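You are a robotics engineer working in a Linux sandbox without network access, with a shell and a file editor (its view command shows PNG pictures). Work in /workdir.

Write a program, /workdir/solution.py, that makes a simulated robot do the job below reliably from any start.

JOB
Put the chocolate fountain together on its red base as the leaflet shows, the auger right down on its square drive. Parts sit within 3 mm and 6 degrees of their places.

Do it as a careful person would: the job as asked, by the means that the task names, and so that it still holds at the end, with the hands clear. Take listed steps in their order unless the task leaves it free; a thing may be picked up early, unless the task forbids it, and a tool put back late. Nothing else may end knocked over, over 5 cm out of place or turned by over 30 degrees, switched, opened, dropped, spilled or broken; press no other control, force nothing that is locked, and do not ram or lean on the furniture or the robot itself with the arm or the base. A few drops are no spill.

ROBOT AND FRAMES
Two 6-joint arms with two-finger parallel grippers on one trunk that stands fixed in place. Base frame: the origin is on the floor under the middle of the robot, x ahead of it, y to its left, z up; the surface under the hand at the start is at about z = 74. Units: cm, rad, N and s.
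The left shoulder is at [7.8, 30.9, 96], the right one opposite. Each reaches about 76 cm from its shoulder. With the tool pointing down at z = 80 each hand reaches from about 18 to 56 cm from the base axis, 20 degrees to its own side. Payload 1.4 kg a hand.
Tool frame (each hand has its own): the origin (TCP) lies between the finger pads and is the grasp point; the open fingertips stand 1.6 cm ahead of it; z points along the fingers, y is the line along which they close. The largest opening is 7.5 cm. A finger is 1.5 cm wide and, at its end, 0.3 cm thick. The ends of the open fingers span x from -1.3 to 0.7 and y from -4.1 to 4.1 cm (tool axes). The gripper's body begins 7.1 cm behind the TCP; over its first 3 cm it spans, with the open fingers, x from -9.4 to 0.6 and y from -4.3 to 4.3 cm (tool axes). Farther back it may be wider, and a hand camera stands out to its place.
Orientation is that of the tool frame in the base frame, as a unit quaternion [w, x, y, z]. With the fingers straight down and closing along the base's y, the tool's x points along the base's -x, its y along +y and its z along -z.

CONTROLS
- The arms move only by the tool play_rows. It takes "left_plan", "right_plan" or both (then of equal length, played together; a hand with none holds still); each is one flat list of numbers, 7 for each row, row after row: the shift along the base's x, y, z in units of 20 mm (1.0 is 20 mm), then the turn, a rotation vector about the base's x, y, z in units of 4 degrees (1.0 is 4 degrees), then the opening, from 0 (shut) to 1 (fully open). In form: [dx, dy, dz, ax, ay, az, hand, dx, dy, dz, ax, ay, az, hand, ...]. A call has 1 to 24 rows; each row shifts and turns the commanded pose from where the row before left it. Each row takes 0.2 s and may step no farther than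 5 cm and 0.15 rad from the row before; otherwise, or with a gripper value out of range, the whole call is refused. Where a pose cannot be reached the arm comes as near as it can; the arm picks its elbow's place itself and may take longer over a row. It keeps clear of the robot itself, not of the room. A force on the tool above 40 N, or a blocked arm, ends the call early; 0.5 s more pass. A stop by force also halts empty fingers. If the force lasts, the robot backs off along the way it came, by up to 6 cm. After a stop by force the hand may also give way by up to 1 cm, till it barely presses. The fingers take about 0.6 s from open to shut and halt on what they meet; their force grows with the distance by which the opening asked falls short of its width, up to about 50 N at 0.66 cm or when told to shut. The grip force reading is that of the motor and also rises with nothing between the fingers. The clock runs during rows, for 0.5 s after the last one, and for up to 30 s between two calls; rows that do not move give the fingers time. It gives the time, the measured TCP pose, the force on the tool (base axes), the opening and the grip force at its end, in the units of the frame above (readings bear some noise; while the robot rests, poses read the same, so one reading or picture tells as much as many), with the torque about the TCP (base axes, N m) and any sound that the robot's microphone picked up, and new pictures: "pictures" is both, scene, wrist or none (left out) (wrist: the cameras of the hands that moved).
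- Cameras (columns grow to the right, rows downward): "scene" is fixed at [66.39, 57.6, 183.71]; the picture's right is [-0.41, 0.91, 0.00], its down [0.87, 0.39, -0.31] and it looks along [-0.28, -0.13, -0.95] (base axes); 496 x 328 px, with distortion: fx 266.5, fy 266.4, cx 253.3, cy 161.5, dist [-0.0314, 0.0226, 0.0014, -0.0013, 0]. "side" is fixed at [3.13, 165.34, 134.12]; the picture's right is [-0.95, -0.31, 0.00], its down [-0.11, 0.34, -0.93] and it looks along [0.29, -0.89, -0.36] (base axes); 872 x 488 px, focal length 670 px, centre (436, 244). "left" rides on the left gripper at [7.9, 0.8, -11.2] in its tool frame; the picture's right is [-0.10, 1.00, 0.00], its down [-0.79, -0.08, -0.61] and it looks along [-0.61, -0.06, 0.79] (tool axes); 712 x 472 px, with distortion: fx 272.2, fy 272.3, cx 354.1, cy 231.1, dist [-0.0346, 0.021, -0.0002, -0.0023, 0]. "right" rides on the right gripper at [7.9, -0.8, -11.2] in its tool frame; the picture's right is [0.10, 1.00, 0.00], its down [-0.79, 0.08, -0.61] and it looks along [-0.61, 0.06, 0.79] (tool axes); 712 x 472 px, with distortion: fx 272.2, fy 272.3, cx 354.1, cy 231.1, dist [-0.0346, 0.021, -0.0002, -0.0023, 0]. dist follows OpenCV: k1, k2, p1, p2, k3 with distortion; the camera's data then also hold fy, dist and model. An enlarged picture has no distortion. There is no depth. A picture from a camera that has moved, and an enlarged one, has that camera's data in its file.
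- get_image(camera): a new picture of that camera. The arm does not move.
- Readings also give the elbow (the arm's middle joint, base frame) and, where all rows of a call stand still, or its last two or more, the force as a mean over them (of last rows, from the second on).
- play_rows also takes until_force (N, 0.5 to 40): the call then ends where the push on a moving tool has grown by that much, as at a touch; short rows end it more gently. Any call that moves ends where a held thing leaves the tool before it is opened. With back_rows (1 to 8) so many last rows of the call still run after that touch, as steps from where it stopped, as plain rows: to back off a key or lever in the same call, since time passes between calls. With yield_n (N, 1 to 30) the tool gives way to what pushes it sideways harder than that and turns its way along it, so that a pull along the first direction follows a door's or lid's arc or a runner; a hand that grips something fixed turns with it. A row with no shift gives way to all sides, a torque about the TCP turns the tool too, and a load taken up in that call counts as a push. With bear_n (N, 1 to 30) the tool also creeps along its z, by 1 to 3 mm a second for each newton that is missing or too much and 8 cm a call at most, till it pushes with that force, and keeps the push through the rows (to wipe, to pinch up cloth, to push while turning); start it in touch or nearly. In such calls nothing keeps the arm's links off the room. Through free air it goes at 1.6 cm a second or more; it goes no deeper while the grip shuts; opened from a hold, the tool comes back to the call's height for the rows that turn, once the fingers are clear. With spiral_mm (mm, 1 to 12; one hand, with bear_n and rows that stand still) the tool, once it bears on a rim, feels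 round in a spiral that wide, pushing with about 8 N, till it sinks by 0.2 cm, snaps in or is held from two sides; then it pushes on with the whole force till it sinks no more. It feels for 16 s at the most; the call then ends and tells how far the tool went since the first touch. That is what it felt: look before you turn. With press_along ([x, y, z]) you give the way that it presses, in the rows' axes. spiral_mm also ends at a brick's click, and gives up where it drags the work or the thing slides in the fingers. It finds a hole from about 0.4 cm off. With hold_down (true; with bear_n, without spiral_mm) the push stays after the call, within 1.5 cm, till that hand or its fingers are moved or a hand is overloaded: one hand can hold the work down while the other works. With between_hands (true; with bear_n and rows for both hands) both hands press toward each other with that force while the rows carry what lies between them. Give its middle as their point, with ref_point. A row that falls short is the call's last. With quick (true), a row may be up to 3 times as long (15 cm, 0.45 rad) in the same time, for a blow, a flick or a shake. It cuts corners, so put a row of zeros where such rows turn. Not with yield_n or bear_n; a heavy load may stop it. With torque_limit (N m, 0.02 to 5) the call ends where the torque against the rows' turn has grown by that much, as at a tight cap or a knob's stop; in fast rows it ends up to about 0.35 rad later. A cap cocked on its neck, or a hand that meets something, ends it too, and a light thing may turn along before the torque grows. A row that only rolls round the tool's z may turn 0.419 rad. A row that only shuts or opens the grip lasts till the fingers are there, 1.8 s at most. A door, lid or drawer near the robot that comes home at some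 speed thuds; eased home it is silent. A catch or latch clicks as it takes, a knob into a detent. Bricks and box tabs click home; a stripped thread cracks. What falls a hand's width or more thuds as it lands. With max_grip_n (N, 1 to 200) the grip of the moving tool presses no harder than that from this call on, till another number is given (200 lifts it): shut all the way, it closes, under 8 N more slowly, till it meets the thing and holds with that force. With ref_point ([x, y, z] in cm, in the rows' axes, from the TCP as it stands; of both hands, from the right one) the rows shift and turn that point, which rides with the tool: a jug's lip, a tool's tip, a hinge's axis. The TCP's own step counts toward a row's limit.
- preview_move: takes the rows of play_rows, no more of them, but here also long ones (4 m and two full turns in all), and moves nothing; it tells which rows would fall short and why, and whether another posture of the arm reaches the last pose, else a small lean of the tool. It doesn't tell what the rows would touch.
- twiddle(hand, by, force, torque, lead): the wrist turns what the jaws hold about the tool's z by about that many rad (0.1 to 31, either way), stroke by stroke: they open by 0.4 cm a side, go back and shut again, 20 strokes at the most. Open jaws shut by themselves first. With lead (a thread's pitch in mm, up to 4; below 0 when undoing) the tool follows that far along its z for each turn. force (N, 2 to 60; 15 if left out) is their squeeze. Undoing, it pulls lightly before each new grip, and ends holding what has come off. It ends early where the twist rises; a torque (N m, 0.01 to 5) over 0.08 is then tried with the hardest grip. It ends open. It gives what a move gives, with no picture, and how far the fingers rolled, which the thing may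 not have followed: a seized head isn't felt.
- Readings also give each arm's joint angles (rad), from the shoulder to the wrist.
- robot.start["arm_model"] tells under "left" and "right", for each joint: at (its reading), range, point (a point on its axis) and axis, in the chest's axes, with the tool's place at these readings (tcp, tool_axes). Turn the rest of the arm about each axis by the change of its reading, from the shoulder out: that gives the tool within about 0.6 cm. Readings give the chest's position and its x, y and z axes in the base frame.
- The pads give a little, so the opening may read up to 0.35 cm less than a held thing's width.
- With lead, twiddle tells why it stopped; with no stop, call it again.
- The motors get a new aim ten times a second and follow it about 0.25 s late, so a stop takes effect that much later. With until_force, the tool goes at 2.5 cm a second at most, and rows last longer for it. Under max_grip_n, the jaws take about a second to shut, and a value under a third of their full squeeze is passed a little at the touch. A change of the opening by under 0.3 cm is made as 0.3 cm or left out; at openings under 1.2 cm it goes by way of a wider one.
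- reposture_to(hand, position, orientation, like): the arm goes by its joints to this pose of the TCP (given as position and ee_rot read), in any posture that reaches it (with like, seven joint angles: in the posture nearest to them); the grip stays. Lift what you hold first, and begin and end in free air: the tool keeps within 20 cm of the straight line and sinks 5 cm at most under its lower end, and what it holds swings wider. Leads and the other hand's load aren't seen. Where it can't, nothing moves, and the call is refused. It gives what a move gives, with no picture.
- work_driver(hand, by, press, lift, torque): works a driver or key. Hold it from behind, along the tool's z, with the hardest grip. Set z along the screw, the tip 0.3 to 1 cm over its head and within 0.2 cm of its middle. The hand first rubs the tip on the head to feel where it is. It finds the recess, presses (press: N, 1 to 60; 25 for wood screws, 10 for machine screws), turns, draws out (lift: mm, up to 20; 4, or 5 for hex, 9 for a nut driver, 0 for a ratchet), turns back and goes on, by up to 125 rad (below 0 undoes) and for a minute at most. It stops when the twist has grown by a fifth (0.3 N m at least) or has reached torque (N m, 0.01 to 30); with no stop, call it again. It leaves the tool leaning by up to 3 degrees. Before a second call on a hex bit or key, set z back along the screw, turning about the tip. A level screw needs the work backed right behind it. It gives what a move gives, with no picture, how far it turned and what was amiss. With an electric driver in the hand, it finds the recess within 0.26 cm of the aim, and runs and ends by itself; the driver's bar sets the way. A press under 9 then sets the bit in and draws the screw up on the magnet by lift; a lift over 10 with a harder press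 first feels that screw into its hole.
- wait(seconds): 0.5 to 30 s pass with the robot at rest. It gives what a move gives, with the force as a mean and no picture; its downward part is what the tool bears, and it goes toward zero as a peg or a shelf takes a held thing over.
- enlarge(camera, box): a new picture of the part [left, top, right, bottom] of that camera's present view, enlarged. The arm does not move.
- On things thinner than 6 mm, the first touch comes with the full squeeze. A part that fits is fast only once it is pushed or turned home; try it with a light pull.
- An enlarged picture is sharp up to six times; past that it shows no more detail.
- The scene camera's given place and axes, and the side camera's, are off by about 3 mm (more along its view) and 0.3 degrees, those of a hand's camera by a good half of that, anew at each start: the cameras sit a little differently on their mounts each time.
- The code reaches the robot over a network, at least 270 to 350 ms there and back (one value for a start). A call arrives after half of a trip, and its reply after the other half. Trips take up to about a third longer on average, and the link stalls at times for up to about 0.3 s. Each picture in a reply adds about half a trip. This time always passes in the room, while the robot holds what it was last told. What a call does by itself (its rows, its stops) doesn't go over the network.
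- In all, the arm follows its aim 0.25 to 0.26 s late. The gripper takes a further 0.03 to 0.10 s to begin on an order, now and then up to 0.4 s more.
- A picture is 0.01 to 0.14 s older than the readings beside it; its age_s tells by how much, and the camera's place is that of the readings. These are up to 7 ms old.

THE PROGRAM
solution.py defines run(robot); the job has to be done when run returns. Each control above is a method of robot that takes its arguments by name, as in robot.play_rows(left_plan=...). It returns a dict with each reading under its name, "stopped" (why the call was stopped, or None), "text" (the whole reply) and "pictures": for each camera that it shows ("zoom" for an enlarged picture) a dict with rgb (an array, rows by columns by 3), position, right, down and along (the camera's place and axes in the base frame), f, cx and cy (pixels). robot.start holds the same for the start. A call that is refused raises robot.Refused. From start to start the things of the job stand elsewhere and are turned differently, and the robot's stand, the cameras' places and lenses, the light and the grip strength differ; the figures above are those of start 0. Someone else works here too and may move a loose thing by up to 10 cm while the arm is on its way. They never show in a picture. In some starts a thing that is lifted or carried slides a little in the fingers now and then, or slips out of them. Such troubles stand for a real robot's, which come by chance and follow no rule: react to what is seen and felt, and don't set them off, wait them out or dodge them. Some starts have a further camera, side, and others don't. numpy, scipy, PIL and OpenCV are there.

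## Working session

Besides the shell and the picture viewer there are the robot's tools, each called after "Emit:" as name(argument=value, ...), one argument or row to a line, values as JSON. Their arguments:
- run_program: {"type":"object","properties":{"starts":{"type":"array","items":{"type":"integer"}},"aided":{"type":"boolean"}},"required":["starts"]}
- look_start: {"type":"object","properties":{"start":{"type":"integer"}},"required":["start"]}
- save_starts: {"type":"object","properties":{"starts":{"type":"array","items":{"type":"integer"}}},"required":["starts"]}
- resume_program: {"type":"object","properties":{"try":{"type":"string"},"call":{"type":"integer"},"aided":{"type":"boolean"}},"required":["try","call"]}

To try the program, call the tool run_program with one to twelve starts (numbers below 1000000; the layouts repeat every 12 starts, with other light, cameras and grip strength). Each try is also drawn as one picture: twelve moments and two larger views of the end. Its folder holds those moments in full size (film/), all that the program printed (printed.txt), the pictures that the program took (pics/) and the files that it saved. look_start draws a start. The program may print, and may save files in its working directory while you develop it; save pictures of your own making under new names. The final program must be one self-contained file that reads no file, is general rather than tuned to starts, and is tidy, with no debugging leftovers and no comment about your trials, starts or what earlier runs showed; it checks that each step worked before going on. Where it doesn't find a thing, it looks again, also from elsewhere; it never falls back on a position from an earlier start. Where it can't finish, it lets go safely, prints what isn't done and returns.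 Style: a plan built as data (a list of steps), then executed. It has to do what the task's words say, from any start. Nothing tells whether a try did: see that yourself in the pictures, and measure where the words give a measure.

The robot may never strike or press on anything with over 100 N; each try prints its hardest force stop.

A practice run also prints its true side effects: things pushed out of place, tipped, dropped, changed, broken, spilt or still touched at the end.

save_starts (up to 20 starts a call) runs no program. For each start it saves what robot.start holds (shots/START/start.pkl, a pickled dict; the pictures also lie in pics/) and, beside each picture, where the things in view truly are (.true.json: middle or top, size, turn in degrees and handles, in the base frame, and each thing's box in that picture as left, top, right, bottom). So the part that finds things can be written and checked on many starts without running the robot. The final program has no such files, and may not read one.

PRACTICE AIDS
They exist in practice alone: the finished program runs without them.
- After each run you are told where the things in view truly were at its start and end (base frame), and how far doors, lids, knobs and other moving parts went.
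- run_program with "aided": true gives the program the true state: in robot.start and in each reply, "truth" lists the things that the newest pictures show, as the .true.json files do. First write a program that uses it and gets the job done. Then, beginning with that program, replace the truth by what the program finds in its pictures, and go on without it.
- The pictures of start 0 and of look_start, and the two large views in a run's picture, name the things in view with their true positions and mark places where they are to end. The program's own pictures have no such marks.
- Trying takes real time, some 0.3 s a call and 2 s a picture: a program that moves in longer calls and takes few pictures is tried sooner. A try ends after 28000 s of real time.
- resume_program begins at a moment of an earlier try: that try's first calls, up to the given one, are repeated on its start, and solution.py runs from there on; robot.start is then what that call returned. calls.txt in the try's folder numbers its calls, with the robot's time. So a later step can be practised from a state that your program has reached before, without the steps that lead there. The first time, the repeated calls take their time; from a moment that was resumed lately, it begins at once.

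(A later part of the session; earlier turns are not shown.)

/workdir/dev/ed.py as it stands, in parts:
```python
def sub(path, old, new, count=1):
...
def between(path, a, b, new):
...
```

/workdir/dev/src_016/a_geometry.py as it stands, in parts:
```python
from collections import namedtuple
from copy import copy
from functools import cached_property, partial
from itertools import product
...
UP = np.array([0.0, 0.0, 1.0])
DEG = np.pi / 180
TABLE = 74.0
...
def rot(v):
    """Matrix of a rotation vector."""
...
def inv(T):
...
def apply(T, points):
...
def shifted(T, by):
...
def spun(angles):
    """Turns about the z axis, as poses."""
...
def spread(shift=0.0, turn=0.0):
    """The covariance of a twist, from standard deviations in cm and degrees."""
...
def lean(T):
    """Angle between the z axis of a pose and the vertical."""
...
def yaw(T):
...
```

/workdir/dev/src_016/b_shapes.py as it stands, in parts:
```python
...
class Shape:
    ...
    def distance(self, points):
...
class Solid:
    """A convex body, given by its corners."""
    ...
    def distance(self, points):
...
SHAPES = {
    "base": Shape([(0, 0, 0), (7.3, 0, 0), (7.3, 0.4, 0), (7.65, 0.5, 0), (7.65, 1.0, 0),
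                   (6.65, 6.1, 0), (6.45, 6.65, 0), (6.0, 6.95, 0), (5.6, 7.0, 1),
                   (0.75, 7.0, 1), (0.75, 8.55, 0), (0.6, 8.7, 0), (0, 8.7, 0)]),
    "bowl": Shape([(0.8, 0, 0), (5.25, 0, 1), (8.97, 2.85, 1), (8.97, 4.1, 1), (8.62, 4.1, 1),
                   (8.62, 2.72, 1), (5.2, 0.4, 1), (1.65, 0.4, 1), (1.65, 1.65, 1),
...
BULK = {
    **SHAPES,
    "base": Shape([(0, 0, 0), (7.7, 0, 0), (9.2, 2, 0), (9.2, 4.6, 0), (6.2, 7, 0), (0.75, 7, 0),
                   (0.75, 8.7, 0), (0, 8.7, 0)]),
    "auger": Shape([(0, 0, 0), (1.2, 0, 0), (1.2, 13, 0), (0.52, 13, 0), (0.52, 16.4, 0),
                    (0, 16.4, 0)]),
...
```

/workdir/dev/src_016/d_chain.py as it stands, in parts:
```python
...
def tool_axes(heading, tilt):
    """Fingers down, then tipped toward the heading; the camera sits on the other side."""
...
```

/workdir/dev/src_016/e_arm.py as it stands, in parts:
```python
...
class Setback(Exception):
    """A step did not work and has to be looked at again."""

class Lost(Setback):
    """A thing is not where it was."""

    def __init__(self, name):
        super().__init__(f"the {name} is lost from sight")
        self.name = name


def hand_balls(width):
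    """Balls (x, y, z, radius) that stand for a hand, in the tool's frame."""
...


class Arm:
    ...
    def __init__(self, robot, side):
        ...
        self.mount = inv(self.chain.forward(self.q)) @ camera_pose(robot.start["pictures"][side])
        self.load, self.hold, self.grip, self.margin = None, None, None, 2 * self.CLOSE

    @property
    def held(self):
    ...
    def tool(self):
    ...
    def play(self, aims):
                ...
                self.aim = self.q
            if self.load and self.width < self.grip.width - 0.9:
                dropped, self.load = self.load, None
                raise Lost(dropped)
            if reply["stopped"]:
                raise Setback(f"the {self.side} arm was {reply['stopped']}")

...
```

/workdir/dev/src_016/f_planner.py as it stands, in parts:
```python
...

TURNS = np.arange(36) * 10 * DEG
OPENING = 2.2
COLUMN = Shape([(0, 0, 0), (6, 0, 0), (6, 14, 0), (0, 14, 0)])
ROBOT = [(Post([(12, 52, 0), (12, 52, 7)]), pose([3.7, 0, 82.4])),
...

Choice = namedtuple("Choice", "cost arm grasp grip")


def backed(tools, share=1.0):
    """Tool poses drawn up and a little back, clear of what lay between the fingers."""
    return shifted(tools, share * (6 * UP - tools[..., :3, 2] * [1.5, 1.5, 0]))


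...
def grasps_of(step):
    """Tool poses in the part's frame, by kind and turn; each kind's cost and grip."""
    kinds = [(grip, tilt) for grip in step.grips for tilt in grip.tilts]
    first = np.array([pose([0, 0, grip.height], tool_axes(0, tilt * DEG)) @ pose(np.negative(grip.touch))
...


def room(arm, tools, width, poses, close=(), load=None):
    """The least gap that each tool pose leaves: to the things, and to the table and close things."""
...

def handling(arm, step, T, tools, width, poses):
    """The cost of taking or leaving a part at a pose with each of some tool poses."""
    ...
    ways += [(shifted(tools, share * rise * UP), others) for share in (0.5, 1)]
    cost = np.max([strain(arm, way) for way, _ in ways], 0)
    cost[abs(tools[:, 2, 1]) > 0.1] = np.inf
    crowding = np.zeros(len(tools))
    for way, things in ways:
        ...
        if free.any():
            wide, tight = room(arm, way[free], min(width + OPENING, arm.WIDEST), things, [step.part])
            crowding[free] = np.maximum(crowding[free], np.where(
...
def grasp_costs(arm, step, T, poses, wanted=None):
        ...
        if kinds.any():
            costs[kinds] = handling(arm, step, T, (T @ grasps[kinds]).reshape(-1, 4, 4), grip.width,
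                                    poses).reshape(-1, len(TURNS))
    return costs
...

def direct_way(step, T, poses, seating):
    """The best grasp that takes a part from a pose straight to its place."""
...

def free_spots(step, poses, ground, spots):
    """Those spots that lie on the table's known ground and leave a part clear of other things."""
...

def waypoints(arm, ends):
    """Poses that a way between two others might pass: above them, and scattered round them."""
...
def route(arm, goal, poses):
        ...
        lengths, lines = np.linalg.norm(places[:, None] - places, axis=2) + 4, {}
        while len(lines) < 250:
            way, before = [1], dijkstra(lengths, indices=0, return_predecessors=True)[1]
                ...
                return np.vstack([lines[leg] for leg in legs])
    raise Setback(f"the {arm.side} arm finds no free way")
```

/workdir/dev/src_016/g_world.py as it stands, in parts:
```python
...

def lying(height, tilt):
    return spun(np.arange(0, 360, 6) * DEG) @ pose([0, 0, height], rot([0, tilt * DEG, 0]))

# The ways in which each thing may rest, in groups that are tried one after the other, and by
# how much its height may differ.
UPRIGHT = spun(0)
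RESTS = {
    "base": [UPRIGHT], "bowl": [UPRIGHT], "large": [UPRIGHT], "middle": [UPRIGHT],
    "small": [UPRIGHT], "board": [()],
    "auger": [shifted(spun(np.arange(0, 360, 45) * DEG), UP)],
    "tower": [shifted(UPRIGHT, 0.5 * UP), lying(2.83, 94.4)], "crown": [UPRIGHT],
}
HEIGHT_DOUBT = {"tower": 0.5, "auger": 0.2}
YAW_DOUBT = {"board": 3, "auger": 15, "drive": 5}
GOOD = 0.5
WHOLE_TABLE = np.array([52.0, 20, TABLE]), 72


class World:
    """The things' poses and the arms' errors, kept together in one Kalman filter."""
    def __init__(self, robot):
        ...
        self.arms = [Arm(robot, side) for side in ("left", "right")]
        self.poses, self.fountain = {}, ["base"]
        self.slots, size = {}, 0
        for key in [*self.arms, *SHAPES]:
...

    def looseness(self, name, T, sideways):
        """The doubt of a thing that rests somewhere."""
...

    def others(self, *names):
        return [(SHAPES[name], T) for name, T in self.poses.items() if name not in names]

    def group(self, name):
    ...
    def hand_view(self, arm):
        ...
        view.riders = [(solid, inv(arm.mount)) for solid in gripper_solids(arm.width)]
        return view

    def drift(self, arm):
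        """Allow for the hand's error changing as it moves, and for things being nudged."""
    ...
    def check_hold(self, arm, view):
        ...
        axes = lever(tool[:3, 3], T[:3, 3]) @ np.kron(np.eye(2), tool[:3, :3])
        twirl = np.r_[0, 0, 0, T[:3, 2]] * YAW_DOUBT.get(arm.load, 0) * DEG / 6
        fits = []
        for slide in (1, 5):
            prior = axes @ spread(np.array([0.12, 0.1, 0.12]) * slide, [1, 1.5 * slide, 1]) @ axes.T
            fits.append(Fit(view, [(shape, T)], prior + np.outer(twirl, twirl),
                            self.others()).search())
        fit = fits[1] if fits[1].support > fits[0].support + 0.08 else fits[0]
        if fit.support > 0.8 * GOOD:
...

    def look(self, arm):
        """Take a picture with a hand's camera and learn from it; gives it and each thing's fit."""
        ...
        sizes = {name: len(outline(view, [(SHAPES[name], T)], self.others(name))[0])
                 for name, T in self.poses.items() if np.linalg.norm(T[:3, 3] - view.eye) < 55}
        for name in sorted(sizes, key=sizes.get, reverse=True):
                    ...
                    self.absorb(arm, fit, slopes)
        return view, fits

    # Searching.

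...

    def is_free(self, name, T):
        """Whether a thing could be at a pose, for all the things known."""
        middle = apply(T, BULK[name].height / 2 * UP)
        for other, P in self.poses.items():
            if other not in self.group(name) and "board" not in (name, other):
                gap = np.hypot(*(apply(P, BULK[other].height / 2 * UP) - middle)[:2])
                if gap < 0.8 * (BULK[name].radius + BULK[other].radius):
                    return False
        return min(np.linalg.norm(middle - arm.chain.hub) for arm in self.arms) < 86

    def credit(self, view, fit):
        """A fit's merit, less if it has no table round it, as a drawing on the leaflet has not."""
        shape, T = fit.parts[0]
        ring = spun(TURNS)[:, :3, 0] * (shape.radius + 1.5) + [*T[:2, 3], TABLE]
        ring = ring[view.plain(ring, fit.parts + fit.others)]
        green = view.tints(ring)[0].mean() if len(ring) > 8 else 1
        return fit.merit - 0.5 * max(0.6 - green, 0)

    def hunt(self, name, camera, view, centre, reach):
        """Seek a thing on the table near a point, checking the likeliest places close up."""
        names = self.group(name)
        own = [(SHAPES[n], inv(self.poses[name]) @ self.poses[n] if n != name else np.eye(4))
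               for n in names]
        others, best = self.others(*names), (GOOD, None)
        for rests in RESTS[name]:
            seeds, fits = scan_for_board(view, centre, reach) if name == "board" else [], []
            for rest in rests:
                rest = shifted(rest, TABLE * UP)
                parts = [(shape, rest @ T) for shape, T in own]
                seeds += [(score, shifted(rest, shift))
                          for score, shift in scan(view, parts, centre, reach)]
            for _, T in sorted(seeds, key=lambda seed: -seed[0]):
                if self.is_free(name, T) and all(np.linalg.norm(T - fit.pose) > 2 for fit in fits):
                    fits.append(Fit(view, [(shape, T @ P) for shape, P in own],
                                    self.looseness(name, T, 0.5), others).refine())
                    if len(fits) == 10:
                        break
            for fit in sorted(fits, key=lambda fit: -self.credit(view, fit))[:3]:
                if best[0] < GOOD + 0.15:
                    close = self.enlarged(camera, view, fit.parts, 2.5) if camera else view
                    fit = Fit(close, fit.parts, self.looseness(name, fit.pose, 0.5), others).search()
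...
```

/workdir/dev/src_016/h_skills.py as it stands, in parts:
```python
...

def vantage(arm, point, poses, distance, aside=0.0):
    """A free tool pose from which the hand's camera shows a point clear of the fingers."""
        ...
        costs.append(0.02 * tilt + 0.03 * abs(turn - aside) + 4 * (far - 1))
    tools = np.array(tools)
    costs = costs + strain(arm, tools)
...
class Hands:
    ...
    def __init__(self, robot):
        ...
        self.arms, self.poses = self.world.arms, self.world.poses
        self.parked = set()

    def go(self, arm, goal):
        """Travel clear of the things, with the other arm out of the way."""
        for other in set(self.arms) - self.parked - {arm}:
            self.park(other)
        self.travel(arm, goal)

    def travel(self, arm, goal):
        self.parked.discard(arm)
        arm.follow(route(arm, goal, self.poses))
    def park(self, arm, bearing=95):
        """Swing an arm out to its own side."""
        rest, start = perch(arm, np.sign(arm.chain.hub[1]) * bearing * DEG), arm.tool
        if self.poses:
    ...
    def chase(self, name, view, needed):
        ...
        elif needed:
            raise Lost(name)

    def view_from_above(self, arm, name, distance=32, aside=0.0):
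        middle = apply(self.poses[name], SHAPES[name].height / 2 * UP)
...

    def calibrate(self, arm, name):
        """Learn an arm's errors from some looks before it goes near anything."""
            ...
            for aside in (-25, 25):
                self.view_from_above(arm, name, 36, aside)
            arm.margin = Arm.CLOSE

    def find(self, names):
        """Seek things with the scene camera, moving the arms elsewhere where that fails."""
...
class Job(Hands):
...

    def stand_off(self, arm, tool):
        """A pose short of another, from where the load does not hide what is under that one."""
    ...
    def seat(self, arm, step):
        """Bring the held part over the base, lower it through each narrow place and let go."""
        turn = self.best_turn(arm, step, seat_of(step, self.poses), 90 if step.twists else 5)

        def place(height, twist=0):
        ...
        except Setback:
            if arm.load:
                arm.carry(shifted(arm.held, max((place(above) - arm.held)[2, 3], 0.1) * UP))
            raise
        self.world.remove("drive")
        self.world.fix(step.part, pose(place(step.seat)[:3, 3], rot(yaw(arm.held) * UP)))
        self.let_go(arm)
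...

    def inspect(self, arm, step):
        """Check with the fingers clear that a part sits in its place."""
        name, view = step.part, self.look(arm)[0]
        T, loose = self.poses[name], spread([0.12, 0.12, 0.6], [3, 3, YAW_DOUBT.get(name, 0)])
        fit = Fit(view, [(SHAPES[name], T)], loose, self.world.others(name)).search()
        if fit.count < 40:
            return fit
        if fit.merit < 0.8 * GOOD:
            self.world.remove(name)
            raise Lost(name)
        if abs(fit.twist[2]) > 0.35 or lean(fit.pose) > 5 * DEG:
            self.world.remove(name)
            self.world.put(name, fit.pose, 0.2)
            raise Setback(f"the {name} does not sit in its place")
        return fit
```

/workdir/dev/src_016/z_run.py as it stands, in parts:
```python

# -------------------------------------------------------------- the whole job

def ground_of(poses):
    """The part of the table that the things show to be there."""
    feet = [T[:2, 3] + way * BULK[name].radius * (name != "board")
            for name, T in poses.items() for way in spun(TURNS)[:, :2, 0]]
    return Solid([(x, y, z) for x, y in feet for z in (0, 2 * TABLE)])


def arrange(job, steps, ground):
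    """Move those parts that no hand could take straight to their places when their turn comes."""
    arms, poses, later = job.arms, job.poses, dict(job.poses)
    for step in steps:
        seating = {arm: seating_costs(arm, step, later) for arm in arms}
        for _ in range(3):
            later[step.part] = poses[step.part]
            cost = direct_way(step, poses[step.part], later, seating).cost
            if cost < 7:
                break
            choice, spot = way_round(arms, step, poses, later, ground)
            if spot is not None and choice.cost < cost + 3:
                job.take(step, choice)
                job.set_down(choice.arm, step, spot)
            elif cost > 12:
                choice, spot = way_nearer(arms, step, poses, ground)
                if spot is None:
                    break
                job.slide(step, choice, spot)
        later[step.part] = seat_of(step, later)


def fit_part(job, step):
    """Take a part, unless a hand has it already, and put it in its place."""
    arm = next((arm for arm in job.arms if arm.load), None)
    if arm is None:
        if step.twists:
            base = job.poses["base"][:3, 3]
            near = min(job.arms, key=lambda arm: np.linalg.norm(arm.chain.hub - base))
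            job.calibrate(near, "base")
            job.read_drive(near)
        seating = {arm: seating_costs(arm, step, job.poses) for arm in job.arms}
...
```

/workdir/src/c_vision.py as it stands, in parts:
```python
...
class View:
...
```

```bash
cd /workdir && cat > src/d_plan.py <<'EOF'


# ---------------------------------------------------------------- the plan

# A grip: a point of the part, the point between the fingers that goes there, the part's width
# at that point, the hand's tilts from the part's axis (the most favoured first) and its rolls.
Grip = namedtuple("Grip", "point touch width tilts rolls", defaults=[(0,)])
CORNER, PAD, TIP = (0.7, 0, 1.6), (-0.2, 0, 0.5), (0, 0, 1.1)

# A step: the part, what it goes on, the height of its foot over the base's when it is home and
# at the narrow places on the way down (with the leeway there), the grips for fitting it, spare
# grips that will do for moving it about the table and, for a square fit, the turns to try.
Step = namedtuple("Step", "part onto seat gates grips spares twists", defaults=[[], ()])

PLAN = [
    Step("bowl", "base", 7.0, [(10.0, 0.13)],
         [Grip(0.65 * UP, CORNER, 3.3, (38, 44, 30, 50, 20, 56))]),
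    Step("auger", "bowl", 8.8, [(10.0, 0.12)],
         [Grip(14.9 * UP, PAD, 1.04, (32, 25, 40, 15, 48, 56, 5)),
          Grip(14.6 * UP, TIP, 1.04, (58, 66, 75))],
         [Grip(14.4 * UP, TIP, 1.04, (90, -90, 115, -115, -65))],
         twists=(0, 0, 0, 7, -7, 0, 15, -15, 23, -23, 31, -31, 39, -39)),
    Step("tower", "bowl", 7.4, [(25.2, 0.35), (8.8, 0.13)],
         [Grip(10.6 * UP, PAD, 3.8, (45, 51, 38, 57, 65, 75))],
         [Grip(7.2 * UP, PAD, 4.3, (90, -90, 120, -120, -60))]),
    Step("large", "tower", 11.3, [(25.2, 0.4), (14.5, 0.1)],
         [Grip(2.25 * UP, CORNER, 5.1, (54, 58, 45, 30, 15))]),
    Step("middle", "tower", 14.45, [(25.2, 0.4), (17.55, 0.1)],
         [Grip(2.25 * UP, CORNER, 4.6, (45, 52, 38, 58, 25, 10))]),
    Step("small", "tower", 17.5, [(25.2, 0.4), (21.1, 0.1)],
         [Grip(2.25 * UP, CORNER, 4.1, (45, 52, 38, 56, 60, 25, 10))]),
    Step("crown", "tower", 21.7, [(25.2, 0.4), (22.8, 0.1)],
         [Grip(2.7 * UP, PAD, 5.4, (42, 48, 34, 54, 22, 10, 65))],
         [Grip((-2.1, 0, 1.95), (0, 0, 1.45), 0.65, (38, 44, 50, 55), (90, -90)),
          Grip(0.6 * UP, TIP, 4.1, (-124, 130, -130, 90, -90))]),
]
STEPS = {step.part: step for step in PLAN}

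# How parts lie on their sides: the height of the middle of the foot, and the tilt.
SIDE = {"auger": (1.2, 90), "tower": (2.83, 94.4), "crown": (2.0, 76.5)}
UPRIGHT = spun(0)


def lying(name, by):
    height, tilt = SIDE[name]
    return spun(np.arange(0, 360, by) * DEG) @ pose(height * UP, rot([0, tilt * DEG, 0]))


def middle_of(name, T):
    return apply(T, SHAPES[name].height / 2 * UP)
EOF
PYTHONPATH=dev python3 - <<'EOF'
from ed import *
P='src/f_planner.py'
sub(P,'OPENING = 2.2\n','')
sub(P,'''Choice = namedtuple("Choice", "cost arm grasp grip")
''','''Choice = namedtuple("Choice", "cost arm grasp grip", defaults=[None] * 3)


def gape(grip):
    """How far the fingers open for a grip."""
    return min(grip.width + 2.2, 3.3 * grip.width, Arm.WIDEST)
''')
sub(P,'''    return shifted(tools, share * (6 * UP - tools[..., :3, 2] * [1.5, 1.5, 0]))
''','''    way, across = 6 * UP - tools[..., :3, 2] * [1.5, 1.5, 0], tools[..., :3, 1]
    return shifted(tools, share * (way - across * (way * across).sum(-1, keepdims=True)))
''')
between(P,'    kinds = [(grip, tilt)','def room','''    grips, first = zip(*(
        (grip, pose(grip.point, tool_axes(0, tilt * DEG) @ rot(roll * DEG * UP))
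         @ pose(np.negative(grip.touch)))
        for grip in step.grips for tilt in grip.tilts for roll in grip.rolls))
    return spun(TURNS) @ np.array(first)[:, None], 0.25 * np.arange(len(grips)), grips


''')
sub(P,'def handling(arm, step, T, tools, width, poses):','def handling(arm, step, T, tools, grip, poses):')
sub(P,'''    cost = np.max([strain(arm, way) for way, _ in ways], 0)
    cost[abs(tools[:, 2, 1]) > 0.1] = np.inf
''','''    cost = np.max([strain(arm, way) for way, _ in ways], 0) + 3 * abs(tools[:, 2, 1])
    for failed in arm.shunned:
        cost += 2 * (np.linalg.norm(tools[:, :3, :3] - failed[:3, :3], axis=(1, 2)) < 0.2)
''')
sub(P,'min(width + OPENING, arm.WIDEST)','gape(grip)')
sub(P,'''(T @ grasps[kinds]).reshape(-1, 4, 4), grip.width,
                                    poses)''','''(T @ grasps[kinds]).reshape(-1, 4, 4), grip,
                                    poses)''')
between(P,'def free_spots','def waypoints','''def best_turn(arm, step, T, poses, by=5):
    """How to turn a held part about its axis to leave it at a pose: the cost and the turn."""
    turns = spun(np.arange(0, 360, by) * DEG)
    costs = handling(arm, step, T, T @ turns @ inv(arm.hold), arm.grip, poses)
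    return costs.min(), turns[costs.argmin()]


def seating_turn(arm, step, poses):
    return best_turn(arm, step, seat_of(step, poses), poses, 90 if step.twists else 5)


def free_spots(name, radius, poses, ground):
    """Spots that lie on the table's known ground and leave a part clear of other things."""
    spots = np.array([(x, y, TABLE) for x in range(20, 80, 3) for y in range(-60, 90, 3)])
    spots = spots[ground.distance(spots) < 0.5 - min(radius, 3.5)]
    for other, T in poses.items():
        for height in (0.5, 2, 4) if other != name else ():
            spots = spots[BULK[other].distance(apply(inv(T), spots + height * UP)) > radius + 2]
            spots = spots[np.hypot(*(spots - middle_of(other, T))[:, :2].T) > radius + 2]
    return spots


def stopover(step, T, able, leaving, seating, poses, later, ground):
    """The best pose on the table for a part that is on its way, and how to leave it there.

    The arms that can bring it are able; leaving(pose) chooses how, and seating tells the cost
    of fitting it later on.
    """
    name, best = step.part, (Choice(np.inf), None)
    placing = [arm for arm, costs in seating.items() if np.isfinite(costs).any()] or able
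    ways = [(UPRIGHT, BULK[name].radius, 12, 60)]
    ways += [(lying(name, 30), max(BULK[name].height / 2, 3), 3, 10)] if name in SIDE else []
    for rests, radius, fewest, most in ways:
        spots = free_spots(name, radius, poses, ground)
        awkward = 0.15 * np.linalg.norm(spots - T[:3, 3], axis=1)
        for group in (able, placing):
            far = np.array([np.hypot(*(spots - arm.chain.hub)[:, :2].T) for arm in group])
            awkward += np.maximum(abs(far - 48) - 10, 0).min(0)
        for rank, spot in enumerate(spots[np.argsort(awkward)][:most]):
            for rest in rests:
                P = shifted(rest, spot - middle_of(name, rest) * [1, 1, 0])
                choice = leaving(P)
                if choice.cost < best[0].cost:
                    cost = choice.cost + min(direct_way(step, P, later, seating).cost, HOPELESS)
                    best = min(best, (choice._replace(cost=cost), P), key=lambda way: way[0].cost)
            if rank >= fewest and best[0].cost < HOPELESS:
                return best
    return best


def way_round(step, seating, poses, later, ground):
    """The best grasp and pose for first moving a part to where it can be taken later on."""
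    T, any_grip = poses[step.part], step._replace(grips=step.grips + step.spares)
    taking = {arm: grasp_costs(arm, any_grip, T, poses) for arm in seating}
    able = [arm for arm, costs in taking.items() if np.isfinite(costs).any()]

    def leaving(P):
        return min((cheapest(arm, any_grip, taking[arm] + grasp_costs(
            arm, any_grip, P, poses, np.isfinite(taking[arm]).any(1)).min(1)[:, None])
            for arm in able), key=lambda choice: choice.cost)

    if not able:
        return Choice(np.inf), None
    return stopover(step, T, able, leaving, seating, poses, later, ground)


''')
sub(P,'TURNS = np.arange(36) * 10 * DEG\n','TURNS = np.arange(36) * 10 * DEG\nHOPELESS = 40\n')

P='src/e_arm.py'
between(P,'class Lost','def hand_balls','''class Lost(Setback):
    """A thing is not where it was last."""

    def __init__(self, name, last):
        super().__init__(f"the {name} is not where it was")
        self.name, self.last = name, last


''')
sub(P,'''        self.load, self.hold, self.grip, self.margin = None, None, None, 2 * self.CLOSE
''','''        self.load, self.hold, self.grip = None, None, None
        self.margin, self.shunned = 2 * self.CLOSE, []
''')
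sub(P,'''            if self.load and self.width < self.grip.width - 0.9:
                dropped, self.load = self.load, None
                raise Lost(dropped)
''','''            if self.load and self.width < max(self.grip.width - 0.9, 0.25 * self.grip.width):
                dropped, self.load = self.load, None
                raise Lost(dropped, self.held)
''')

P='src/g_world.py'
between(P,'def lying','YAW_DOUBT','''# The ways in which each thing may rest, in groups that are tried one after the other, and by
# how much its height and its turn may differ when it stands.
RESTS = {
    "base": [UPRIGHT], "bowl": [UPRIGHT], "large": [UPRIGHT], "middle": [UPRIGHT],
    "small": [UPRIGHT], "board": [()],
    "auger": [shifted(spun(np.arange(0, 360, 45) * DEG), UP),
              np.vstack([lying("auger", 6) @ turn for turn in spun(TURNS[::12])])],
    "tower": [shifted(UPRIGHT, 0.5 * UP), lying("tower", 6)],
    "crown": [UPRIGHT, [pose(2.7 * UP, rot([0, np.pi, 0]))], lying("crown", 15)],
}
HEIGHT_DOUBT = {"tower": 0.5, "auger": 0.05}
''')
sub(P,'GOOD = 0.5\n','GOOD, SURE = 0.5, 0.72\n')
sub(P,'''        self.poses, self.fountain = {}, ["base"]
''','''        self.poses, self.fountain, self.missing = {}, ["base"], list(RESTS)
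''')
between(P,'    def looseness','    def fix','''    def put(self, name, T, doubt=None):
        """Note that a thing rests somewhere, loose."""
        self.poses[name] = T
        self.forget(name, looseness(name, T) if doubt is None else doubt)

''')
sub(P,'''class World:''','''def twirl(name, T, share=1.0):
    """The doubt about a thing's turn round its own axis."""
    twist = np.r_[0, 0, 0, T[:3, 2]] * YAW_DOUBT.get(name, 0) * DEG * share
    return np.outer(twist, twist)


def looseness(name, T):
    """The doubt about a thing that rests somewhere."""
    standing = lean(T) < 0.5
    return twirl(name, T) + spread([0.5, 0.5, HEIGHT_DOUBT.get(name, 0.02) if standing else 0.03],
                                   [0.1, 0.1, 0.1 if standing or lean(T) > 3 else 3])


class World:''')
sub(P,'''    def others(self, *names):''','''    def lose(self, name, last):
        """Note that a thing has to be sought, and reckon with it under its last place."""
        self.missing += [name] * (name not in self.missing)
        if name not in self.poses:
            self.put(name, pose([*middle_of(name, last)[:2], TABLE]))

    def others(self, *names):''')
sub(P,'''        twirl = np.r_[0, 0, 0, T[:3, 2]] * YAW_DOUBT.get(arm.load, 0) * DEG / 6
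        fits = []
        for slide in (1, 5):
            prior = axes @ spread(np.array([0.12, 0.1, 0.12]) * slide, [1, 1.5 * slide, 1]) @ axes.T
            fits.append(Fit(view, [(shape, T)], prior + np.outer(twirl, twirl),
                            self.others()).search())
''','''        firm = axes @ spread([0.12, 0.1, 0.12], [1, 1.5, 1]) @ axes.T
        slid = axes @ spread([0.6, 0.5, 0.6], [4, 7.5, 2]) @ axes.T + spread([0, 0, 0.8])
        fits = [Fit(view, [(shape, T)], prior + twirl(arm.load, T, 0.15), self.others()).search()
                for prior in (firm, slid)]
''')
sub(P,'''                 for name, T in self.poses.items() if np.linalg.norm(T[:3, 3] - view.eye) < 55}''','''                 for name, T in self.poses.items()
                 if name not in self.missing and np.linalg.norm(T[:3, 3] - view.eye) < 55}''')
between(P,'    def is_free',None,'''    def is_free(self, name, T):
        """Whether a thing could be at a pose, for all the things known."""
        middle = middle_of(name, T)
        for other, P in self.poses.items():
            if other not in (*self.group(name), *self.missing) and "board" not in (name, other):
                gap = np.hypot(*(middle_of(other, P) - middle)[:2])
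                if gap < 0.75 * (SHAPES[name].radius + SHAPES[other].radius):
                    return False
        return min(np.linalg.norm(middle - arm.chain.hub) for arm in self.arms) < 86

    def bare(self, view, points):
        """Which points show the table or lie under the board."""
        bare = view.tints(points)[0]
        if "board" in self.poses:
            bare |= (abs(apply(inv(self.poses["board"]), points)[..., :2]) < [10.5, 4]).all(-1)
        return bare

    def credit(self, view, fit):
        """A fit's merit, less if it has no table round it, as a drawing on the leaflet has not."""
        shape, T = fit.parts[0]
        ring = spun(TURNS)[:, :3, 0] * (shape.radius + 1.5) + [*T[:2, 3], TABLE]
        ring = ring[view.plain(ring, fit.parts + fit.others)]
        bare = self.bare(view, ring).mean() if len(ring) > 8 else 1
        return fit.merit - 0.5 * max(0.6 - bare, 0)

    def leads(self, name, view, centre, reach):
        """For each way of resting, rough fits at the likeliest places of a thing near a point."""
        names = self.group(name)
        own = [(SHAPES[n], inv(self.poses[name]) @ self.poses[n] if n != name else np.eye(4))
               for n in names]
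        clear = view.uncovered([(BULK[n], T) for n, T in self.poses.items()
                                if n not in (*names, *self.missing, "board")])
        spots = table_spots(view, centre, reach)
        rings = spots[:, None] + spun(TURNS[::3])[:, :3, 0] * (SHAPES[name].radius + 2)
        spots = spots[(self.bare(view, rings) | (clear[view.pixel(rings)] == 0)).mean(1) > 0.3]
        maps = view.loose_maps * clear
        for rests in RESTS[name] if len(spots) else ():
            seeds, fits = scan_for_board(view, spots) if name == "board" else [], []
            for rest in rests:
                rest = shifted(rest, TABLE * UP)
                seeds += [(score, shifted(rest, shift)) for score, shift
                          in scan(view, maps, [(shape, rest @ T) for shape, T in own], spots)]
            for _, T in sorted(seeds, key=lambda seed: -seed[0]):
                if len(fits) < 10 and self.is_free(name, T) and all(
                        np.linalg.norm(T - fit.pose) > 1.8 for fit in fits):
                    fits.append(Fit(view, [(shape, T @ P) for shape, P in own], looseness(name, T),
                                    self.others(*names, *self.missing)).refine())
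            yield sorted(fits, key=lambda fit: -self.credit(view, fit))[:3]

    def hunt(self, name, camera, view, centre, reach, askew=False):
        """Seek a thing on the table near a point, checking the likeliest places close up."""
        best, credit = None, GOOD + 0.08 * askew
        for leads in self.leads(name, view, centre, reach):
            for lead in leads:
                close = self.enlarged(camera, view, lead.parts, 2.5) if camera else view
                prior = lead.prior + askew * spread([0.5, 0.5, 1], 10)
                fit = Fit(close, lead.parts, prior, lead.others).search()
                if self.credit(view, fit) > credit:
                    best, credit = fit, self.credit(view, fit)
                if credit > SURE:
                    return best
        return best

    def adopt(self, name, fit):
        """Take on the pose of a thing that was found, and of what is fitted on it."""
        self.put(name, fit.pose, fit.prior)
        for fitted, (_, T) in list(zip(self.group(name), fit.parts))[1:]:
            self.fix(fitted, T)
        self.missing = [other for other in self.missing if other != name]

    def survey(self, camera, view, askew=False):
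        """Seek the missing things in a camera's view, first where each is most likely."""
        for name in self.missing:
            hint = self.poses.get(name, self.poses.get("board") if name == "auger" else None)
            for place in ([] if hint is None else [(hint[:3, 3], 14)]) + [WHOLE_TABLE]:
                fit = self.hunt(name, camera, view, *place, askew)
                if fit:
                    self.adopt(name, fit)
                    break

    def read_turn(self, arm, view, name, T, turns, doubt):
        """The best fit of a thing, turned by any of some angles, in a hand's close view."""
        close = self.enlarged(arm.side, view, [(SHAPES[name], T)], 1.5)
        return max((Fit(close, [(SHAPES[name], T @ turn)], doubt + twirl(name, T, 0.7),
                        self.others(name, "base")).search() for turn in spun(turns)),
                   key=lambda fit: fit.merit)
''')
EOF
```

```text
(no output)
```

```bash
cd /workdir && grep -h STOPPED runs/016_start*/printed.txt | cut -c1-220 | sort | uniq -c | head -5; PYTHONPATH=dev python3 - <<'EOF'
from ed import *
P='src/f_planner.py'
between(P,'def direct_way','def best_turn','')
between(P,'def stopover','def waypoints','''class Prospect:
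    """The ways to bring a part to its place, once the parts before it are in theirs."""

    def __init__(self, arms, step, poses):
        self.arms, self.step, self.poses, self.later = arms, step, poses, dict(poses)
        for earlier in PLAN[:list(STEPS).index(step.part)]:
            self.later[earlier.part] = seat_of(earlier, self.later)
        self.seating = {arm: seating_costs(arm, step, self.later) for arm in arms}
        self.least = min(costs.min() for costs in self.seating.values())

    def direct(self, T):
        """The best grasp that takes the part from a pose straight to its place."""
        return min((cheapest(arm, self.step, costs + grasp_costs(
            arm, self.step, T, self.later, np.isfinite(costs).any(1)))
            for arm, costs in self.seating.items()), key=lambda choice: choice.cost)

    def stopover(self, T, able, leaving, ground):
        """The best choice that leaving(pose) offers for a pose on the table, and that pose."""
        name, best = self.step.part, (Choice(np.inf), None)
        placing = [arm for arm in self.arms if np.isfinite(self.seating[arm]).any()] or able
        ways = [(UPRIGHT, BULK[name].radius, 12, 50)]
        if name in SIDE:
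            ways.append((lying(name, 30), max(BULK[name].height / 2, 3), 3, 12))
        for rests, radius, fewest, most in ways:
            spots = free_spots(name, radius, self.poses, ground)
            awkward = 0.15 * np.linalg.norm(spots - T[:3, 3], axis=1)
            for group in (able, placing):
                far = np.array([np.hypot(*(spots - arm.chain.hub)[:, :2].T) for arm in group])
                awkward += np.maximum(abs(far - 48) - 10, 0).min(0)
            for rank, spot in enumerate(spots[np.argsort(awkward)][:most]):
                for rest in rests:
                    P = shifted(rest, spot - middle_of(name, rest) * [1, 1, 0])
                    choice = leaving(P)
                    if choice.cost + min(self.least, HOPELESS) < best[0].cost:
                        cost = choice.cost + min(self.direct(P).cost, HOPELESS)
                        if cost < best[0].cost:
                            best = choice._replace(cost=cost), P
                if rank >= fewest and best[0].cost < HOPELESS:
                    return best
        return best

    def detour(self, ground):
        """The best grasp and pose for first moving the part to where it can be taken later on."""
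        step = self.step._replace(grips=self.step.grips + self.step.spares)
        T = self.poses[step.part]
        taking = {arm: grasp_costs(arm, step, T, self.poses) for arm in self.arms}
        able = [arm for arm in self.arms if np.isfinite(taking[arm]).any()]

        def leaving(P):
            return min((cheapest(arm, step, taking[arm] + grasp_costs(
                arm, step, P, self.poses, np.isfinite(taking[arm]).any(1)).min(1)[:, None])
                for arm in able), key=lambda choice: choice.cost)

        return self.stopover(T, able, leaving, ground) if able else (Choice(np.inf), None)

    def refuge(self, arm, ground):
        """The best pose on the table for the part as a hand holds it."""
        return self.stopover(arm.held, [arm], lambda P: Choice(
            best_turn(arm, self.step, P, self.poses)[0]), ground)[1]


''')
between(P,'        while len(lines) < 250',"    raise Setback(f\"the {arm.side} arm finds",'''        while len(lines) < 600:
            way, before = [1], dijkstra(lengths, indices=0, return_predecessors=True)[1]
            while way[0] > 0:
                way.insert(0, before[way[0]])
            if way[0] < 0:
                break
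            legs = list(zip(way, way[1:]))
            for a, b in set(legs) - set(lines):
                lines[a, b] = arm.line(nodes[a], nodes[b], 2.8, 0.12)
                if not free(lines[a, b], margin).all():
                    lengths[a, b] = np.inf
                    lengths[a, 2:] += 0.5 * (a > 1)
                    lengths[2:, b] += 0.5 * (b > 1)
            if all(lengths[leg] < np.inf for leg in legs):
                return np.vstack([lines[leg] for leg in legs])
''')
sub(P,'def free_spots','''def ground_of(poses):
    """The part of the table that the things show to be there."""
    feet = [T[:2, 3] + way * BULK[name].radius * (name != "board")
            for name, T in poses.items() for way in spun(TURNS)[:, :2, 0]]
    return Solid([(x, y, z) for x, y in feet for z in (0, 2 * TABLE)])


def free_spots''')
sub('src/g_world.py','doubt + twirl(name, T, 0.7)','doubt + twirl(name, T)')

P='src/h_skills.py'
between(P,'def vantage','    tools = np.array(tools)','''def vantage(arm, point, poses, distance, aside=0, slant=17):
    """A free tool pose from which the hand's camera shows a point clear of the fingers."""
    sight, tools, costs = rot([0, -17 * DEG, 0]) @ UP, [], []
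    for tilt, turn, far in product(range(-32, 73, 8), range(-45, 46, 15), (1, 1.2, 1.45, 1.8)):
        R = tool_axes(bearing_of(arm, point) + turn * DEG, tilt * DEG)
        tools.append(pose(point - R @ (far * distance * sight + arm.mount[:3, 3]), R))
        costs.append(0.05 * abs(abs(tilt - 17) - slant) + 0.01 * abs(tilt)
                     + 0.03 * abs(turn - aside) + 4 * (far - 1))
''')
sub(P,'''        self.parked = set()
''','''        self.parked, self.ground = {}, None
''')
sub(P,'''        for other in set(self.arms) - self.parked - {arm}:
            self.park(other)
''','''        for other in self.arms:
            if other is not arm and other not in self.parked:
                self.park(other)
''')
sub(P,'self.parked.discard(arm)','self.parked.pop(arm, None)')
between(P,'        rest, start = perch','    def look','''        if self.parked.get(arm) == bearing:
            return
        rest, start = perch(arm, np.sign(arm.chain.hub[1]) * bearing * DEG), arm.tool
        if self.ground:
            self.travel(arm, rest)
        else:
            high = perch(arm, bearing_of(arm, start[:3, 3]))
            arm.follow(np.vstack([arm.line(start, high, 3), arm.line(high, rest, 3.5)]))
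        self.parked[arm] = bearing

''')
sub(P,'raise Lost(name)\n\n    def view_from_above','raise Lost(name, before)\n\n    def view_from_above')
between(P,'    def view_from_above','    def calibrate','''    def view_of(self, arm, name, distance, aside=0, slant=17):
        """Go and look at a thing with a hand."""
        middle = middle_of(name, self.poses[name])
        self.go(arm, vantage(arm, middle, self.poses, distance, aside, slant))
        return self.look(arm, name)

''')
sub(P,'self.view_from_above(arm, name, 36, aside)','self.view_of(arm, name, 36, aside)')
sub(P,'''        return view, fits

    def chase''','''        return view

    def chase''')
between(P,'    def find(','    def stand_off','''    def find(self):
        """Seek the missing things: with the scene camera, the arms aside, then with the hands."""
        world = self.world
        for bearing in (95, 135, 60):
            if world.missing:
                for arm in self.arms:
                    self.park(arm, bearing)
                world.survey("scene", world.scene_view(), askew=bearing != 95)
        world.missing = [name for name in world.missing if name != "board"]
        for aside, arm in product((30, -30), self.arms):
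            if world.missing and self.poses:
                last = self.poses.get(world.missing[0], next(iter(self.poses.values())))
                with suppress(Setback):
                    self.go(arm, vantage(arm, last[:3, 3], self.poses, 45, aside))
                    world.survey(arm.side, world.look(arm)[0], askew=aside < 0)
        if world.missing:
            raise Setback("cannot find the " + ", ".join(world.missing))
        self.ground = self.ground or ground_of(self.poses)


# ------------------------------------------------------------ handling parts

class Job(Hands):
    """Taking parts, moving them about the table and fitting them."""

    def close_in(self, step, choice):
        """Bring the open fingers round a part, looking on the way."""
        arm, name = choice.arm, step.part
        for share in (0.35, 0, 0, 0):
            self.look(arm, name)
            start, goal = arm.tool[:3, 3], self.poses[name] @ choice.grasp
            if strain(arm, goal[None])[0] == np.inf:
                raise Setback(f"the {name} is out of reach for that grasp")
            if share:
                arm.move(backed(goal, share), 1.5)
            else:
                arm.settle(goal, (0.18, 0.13), choice.grip.touch)
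                if np.linalg.norm(arm.tool[:3, 3] - start) < 0.6:
                    break

    def take(self, step, choice):
        """Grip a part and lift it free."""
        arm, name, grip = choice.arm, step.part, choice.grip
        self.calibrate(arm, name)
        arm.open_to(gape(grip))
        entry = backed(self.poses[name] @ choice.grasp)
        try:
            self.go(arm, entry)
        except Setback:
            arm.shunned.append(entry)
            raise
        try:
            self.close_in(step, choice)
            T = self.poses[name]
            hold = inv(arm.tool) @ T
            arm.open_to(0)
            if abs(arm.width - grip.width + 0.15) > min(0.45, 0.55 * grip.width):
                raise Setback(f"the {name} is not between the fingers")
        except Setback:
            arm.shunned.append(entry)
            arm.open_to(gape(grip))
            arm.move(entry, 1.2)
            raise
        rise = rise_of(step, T, self.poses)
        arm.load, arm.grip = name, grip
        arm.hold = hold = shifted(hold, [0, -apply(hold, grip.point)[1], 0])
        self.world.remove(name)
        arm.carry(shifted(arm.held, rise * UP), 0.8)
        self.look(arm)
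        slid = np.linalg.norm(apply(arm.hold, grip.point) - apply(hold, grip.point))
        if slid > 0.8 and T[2, 3] < TABLE + 4 and not step.twists:
            self.lower(arm, T)
            raise Setback(f"the {name} has slid in the fingers")

    def let_go(self, arm):
        """Open the fingers and draw the hand away."""
        arm.relax()
        arm.load = None
        arm.open_to(gape(arm.grip))
        arm.move(backed(arm.tool), 1.2)

    def lower(self, arm, spot):
        """Let the held part down on the table, let go and see where it is."""
        name = arm.load
        arm.carry(shifted(spot, 0.6 * UP))
        arm.carry(shifted(spot, -0.3 * UP), 0.4, learn=False)
        self.world.put(name, pose([*arm.held[:2, 3], spot[2, 3]], spot[:3, :3]))
        self.let_go(arm)
        self.look(arm, name)

    def set_down(self, arm, spot):
        """Carry the held part to a pose on the table and leave it there."""
        cost, turn = best_turn(arm, STEPS[arm.load], spot, self.poses)
        if cost == np.inf:
            raise Setback(f"the {arm.load} cannot be put there as it is held")
        self.go(arm, shifted(spot @ turn, 2.6 * UP) @ inv(arm.hold))
        self.look(arm)
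        self.lower(arm, spot @ turn)

    def put_away(self, arm):
        """Set the held part down wherever the hand can."""
        spot = Prospect(self.arms, STEPS[arm.load], self.poses).refuge(arm, self.ground)
        if spot is None:
            raise Setback(f"there is no place to put the {arm.load} down")
        self.set_down(arm, spot)

    def read_drive(self, arm):
        """Read from close by how the square drive is turned."""
        for aside in (0, 30, -30):
            if "drive" not in self.poses:
                top = self.poses["base"][:3, 3] + 9.5 * UP
                self.go(arm, vantage(arm, top, self.poses, 20, aside))
                view = self.look(arm, "base")
                T = pose(self.poses["base"][:3, 3] + 8.7 * UP)
                fit = self.world.read_turn(arm, view, "drive", T, TURNS[:9],
                                           spread([0.12, 0.12, 0.05], 0.2))
                if fit.merit > 0.8 * GOOD:
                    self.world.fix("drive", pose(T[:3, 3], rot(yaw(fit.pose) * UP)))

    def read_twirl(self, arm, name):
        """Read from the side how a part is turned round its axis."""
        view = self.view_of(arm, name, 25, slant=45 if lean(self.poses[name]) < 0.5 else 17)
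        T = self.poses[name]
        fit = self.world.read_turn(arm, view, name, T, TURNS[::3], spread(0.3, 0.2))
        if fit.merit > GOOD:
            self.world.put(name, pose([*fit.pose[:2, 3], T[2, 3]], fit.pose[:3, :3]),
                           looseness(name, T) / 9)

    def choose(self, step):
        choice = Prospect(self.arms, step, self.poses).direct(self.poses[step.part])
        if choice.cost == np.inf:
            raise Setback(f"no hand can take the {step.part} to its place")
        return choice

    def fetch(self, step):
        """Take a part by a grasp that can put it in its place; gives the arm."""
        choice = self.choose(step)
        self.calibrate(choice.arm, "base")
        if step.twists:
            self.read_drive(choice.arm)
            self.read_twirl(choice.arm, step.part)
            choice = self.choose(step)
        self.take(step, choice)
        return choice.arm

''')
sub(P,'''        turn = self.best_turn(arm, step, seat_of(step, self.poses), 90 if step.twists else 5)
''','''        cost, turn = seating_turn(arm, step, self.poses)
        if cost == np.inf:
            raise Setback(f"the {step.part} cannot be put in its place as it is held")
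''')
sub(P,'''            if arm.load:
                arm.carry(shifted(arm.held, max((place(above) - arm.held)[2, 3], 0.1) * UP))
            raise
''','''            if arm.load:  # Otherwise it has slipped, and may well have fallen into its place.
                arm.carry(shifted(arm.held, max((place(above) - arm.held)[2, 3], 0.1) * UP))
                raise
''')
sub(P,'''        self.world.remove("drive")
''','')
between(P,'    def inspect',None,'''    def inspect(self, arm, step):
        """Check with the fingers clear that a part sits in its place."""
        name, world = step.part, self.world
        T = self.poses[name]
        world.remove(name)
        view = world.look(arm)[0]
        T = pose(seat_of(step, self.poses)[:3, 3], T[:3, :3])
        for rise in (0, *(gate - step.seat for gate, _ in step.gates)):
            doubt = spread([0.12, 0.12, 0.6], [3, 3, 0]) * (4 if rise else 1) + twirl(name, T)
            fit = Fit(view, [(SHAPES[name], shifted(T, rise * UP))], doubt, world.others()).search()
            if fit.merit > (GOOD if rise else 0.8 * GOOD) or fit.count < 40 and not rise:
                break
        else:
            raise Lost(name, T)
        if fit.count >= 40 and (abs(fit.pose - T)[2, 3] > 0.35 or lean(fit.pose) > 5 * DEG):
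            world.put(name, fit.pose, spread(0.2, 1))
            raise Setback(f"the {name} does not sit in its place")
        world.fix(name, T)
''')
open('src/z_run.py','w').write('''

# -------------------------------------------------------------- the whole job

def arrange(job, steps):
    """Move those parts that no hand could take straight to their places when their turn comes."""
    for step in steps:
        prospect = Prospect(job.arms, step, job.poses)
        cost = prospect.direct(job.poses[step.part]).cost
        if cost > prospect.least + 4:
            choice, spot = prospect.detour(job.ground)
            if choice.cost < min(cost, HOPELESS):
                job.take(step, choice)
                job.set_down(choice.arm, spot)


def attempt(job, steps):
    """One go at the first of some steps, from whatever state the things are in."""
    step = steps[0]
    job.find()
    arm = next((arm for arm in job.arms if arm.load), None)
    if arm and (arm.load != step.part or seating_turn(arm, step, job.poses)[0] == np.inf):
        job.put_away(arm)
    if not (arm and arm.load):
        arrange(job, steps)
        arm = job.fetch(step)
    job.seat(arm, step)


def carry_out(job, steps):
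    """Do the first of some steps, trying again after setbacks."""
    for arm in job.arms:
        arm.shunned.clear()
    for _ in range(12):
        try:
            return attempt(job, steps)
        except Setback as setback:
            print(f"{steps[0].part}: {setback}")
            if isinstance(setback, Lost):
                job.world.lose(setback.name, setback.last)
    raise Setback("too many setbacks")


def clear_hands(job):
    """Put down whatever is still held, and swing the arms aside."""
    for arm in sorted(job.arms, key=lambda arm: not arm.load):
        for _ in range(3):
            with suppress(Setback, job.world.robot.Refused):
                if arm.load:
                    job.put_away(arm)
                job.park(arm)


def run(robot):
    job, steps = Job(robot), list(PLAN)
    try:
        while steps:
            carry_out(job, steps)
            steps.pop(0)
    except (Setback, robot.Refused) as reason:
        print(f"Not fitted: {', '.join(step.part for step in steps)} ({reason})")
    clear_hands(job)
''')
sub('src/a_geometry.py','from copy import copy\n','from contextlib import suppress\nfrom copy import copy\n')
EOF
grep -n "look(" src/h_skills.py
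```

```text
      1    STOPPED 117 stopped in row 5 (left hand): the held thing left the tool; the commanded pose is now the measured one
      1    STOPPED 193 stopped in row 6 (left hand): the held thing left the tool; the commanded pose is now the measured one
      1    STOPPED 286 stopped in row 5 (left hand): the held thing left the tool; the commanded pose is now the measured one
      1    STOPPED 341 stopped in row 7 (right hand): the held thing left the tool; the commanded pose is now the measured one
      1    STOPPED 77 stopped in row 7 (left hand): the held thing left the tool; the commanded pose is now the measured one
62:    def look(self, arm, wanted=None):
64:        view, fits = self.world.look(arm)
88:        return self.look(arm, name)
111:                    world.survey(arm.side, world.look(arm)[0], askew=aside < 0)
126:            self.look(arm, name)
165:        self.look(arm)
185:        self.look(arm, name)
193:        self.look(arm)
209:                view = self.look(arm, "base")
263:        self.look(arm, "base")
297:            self.look(arm, "base")
303:                    self.look(arm)
314:            self.look(arm)
324:        view = world.look(arm)[0]
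```

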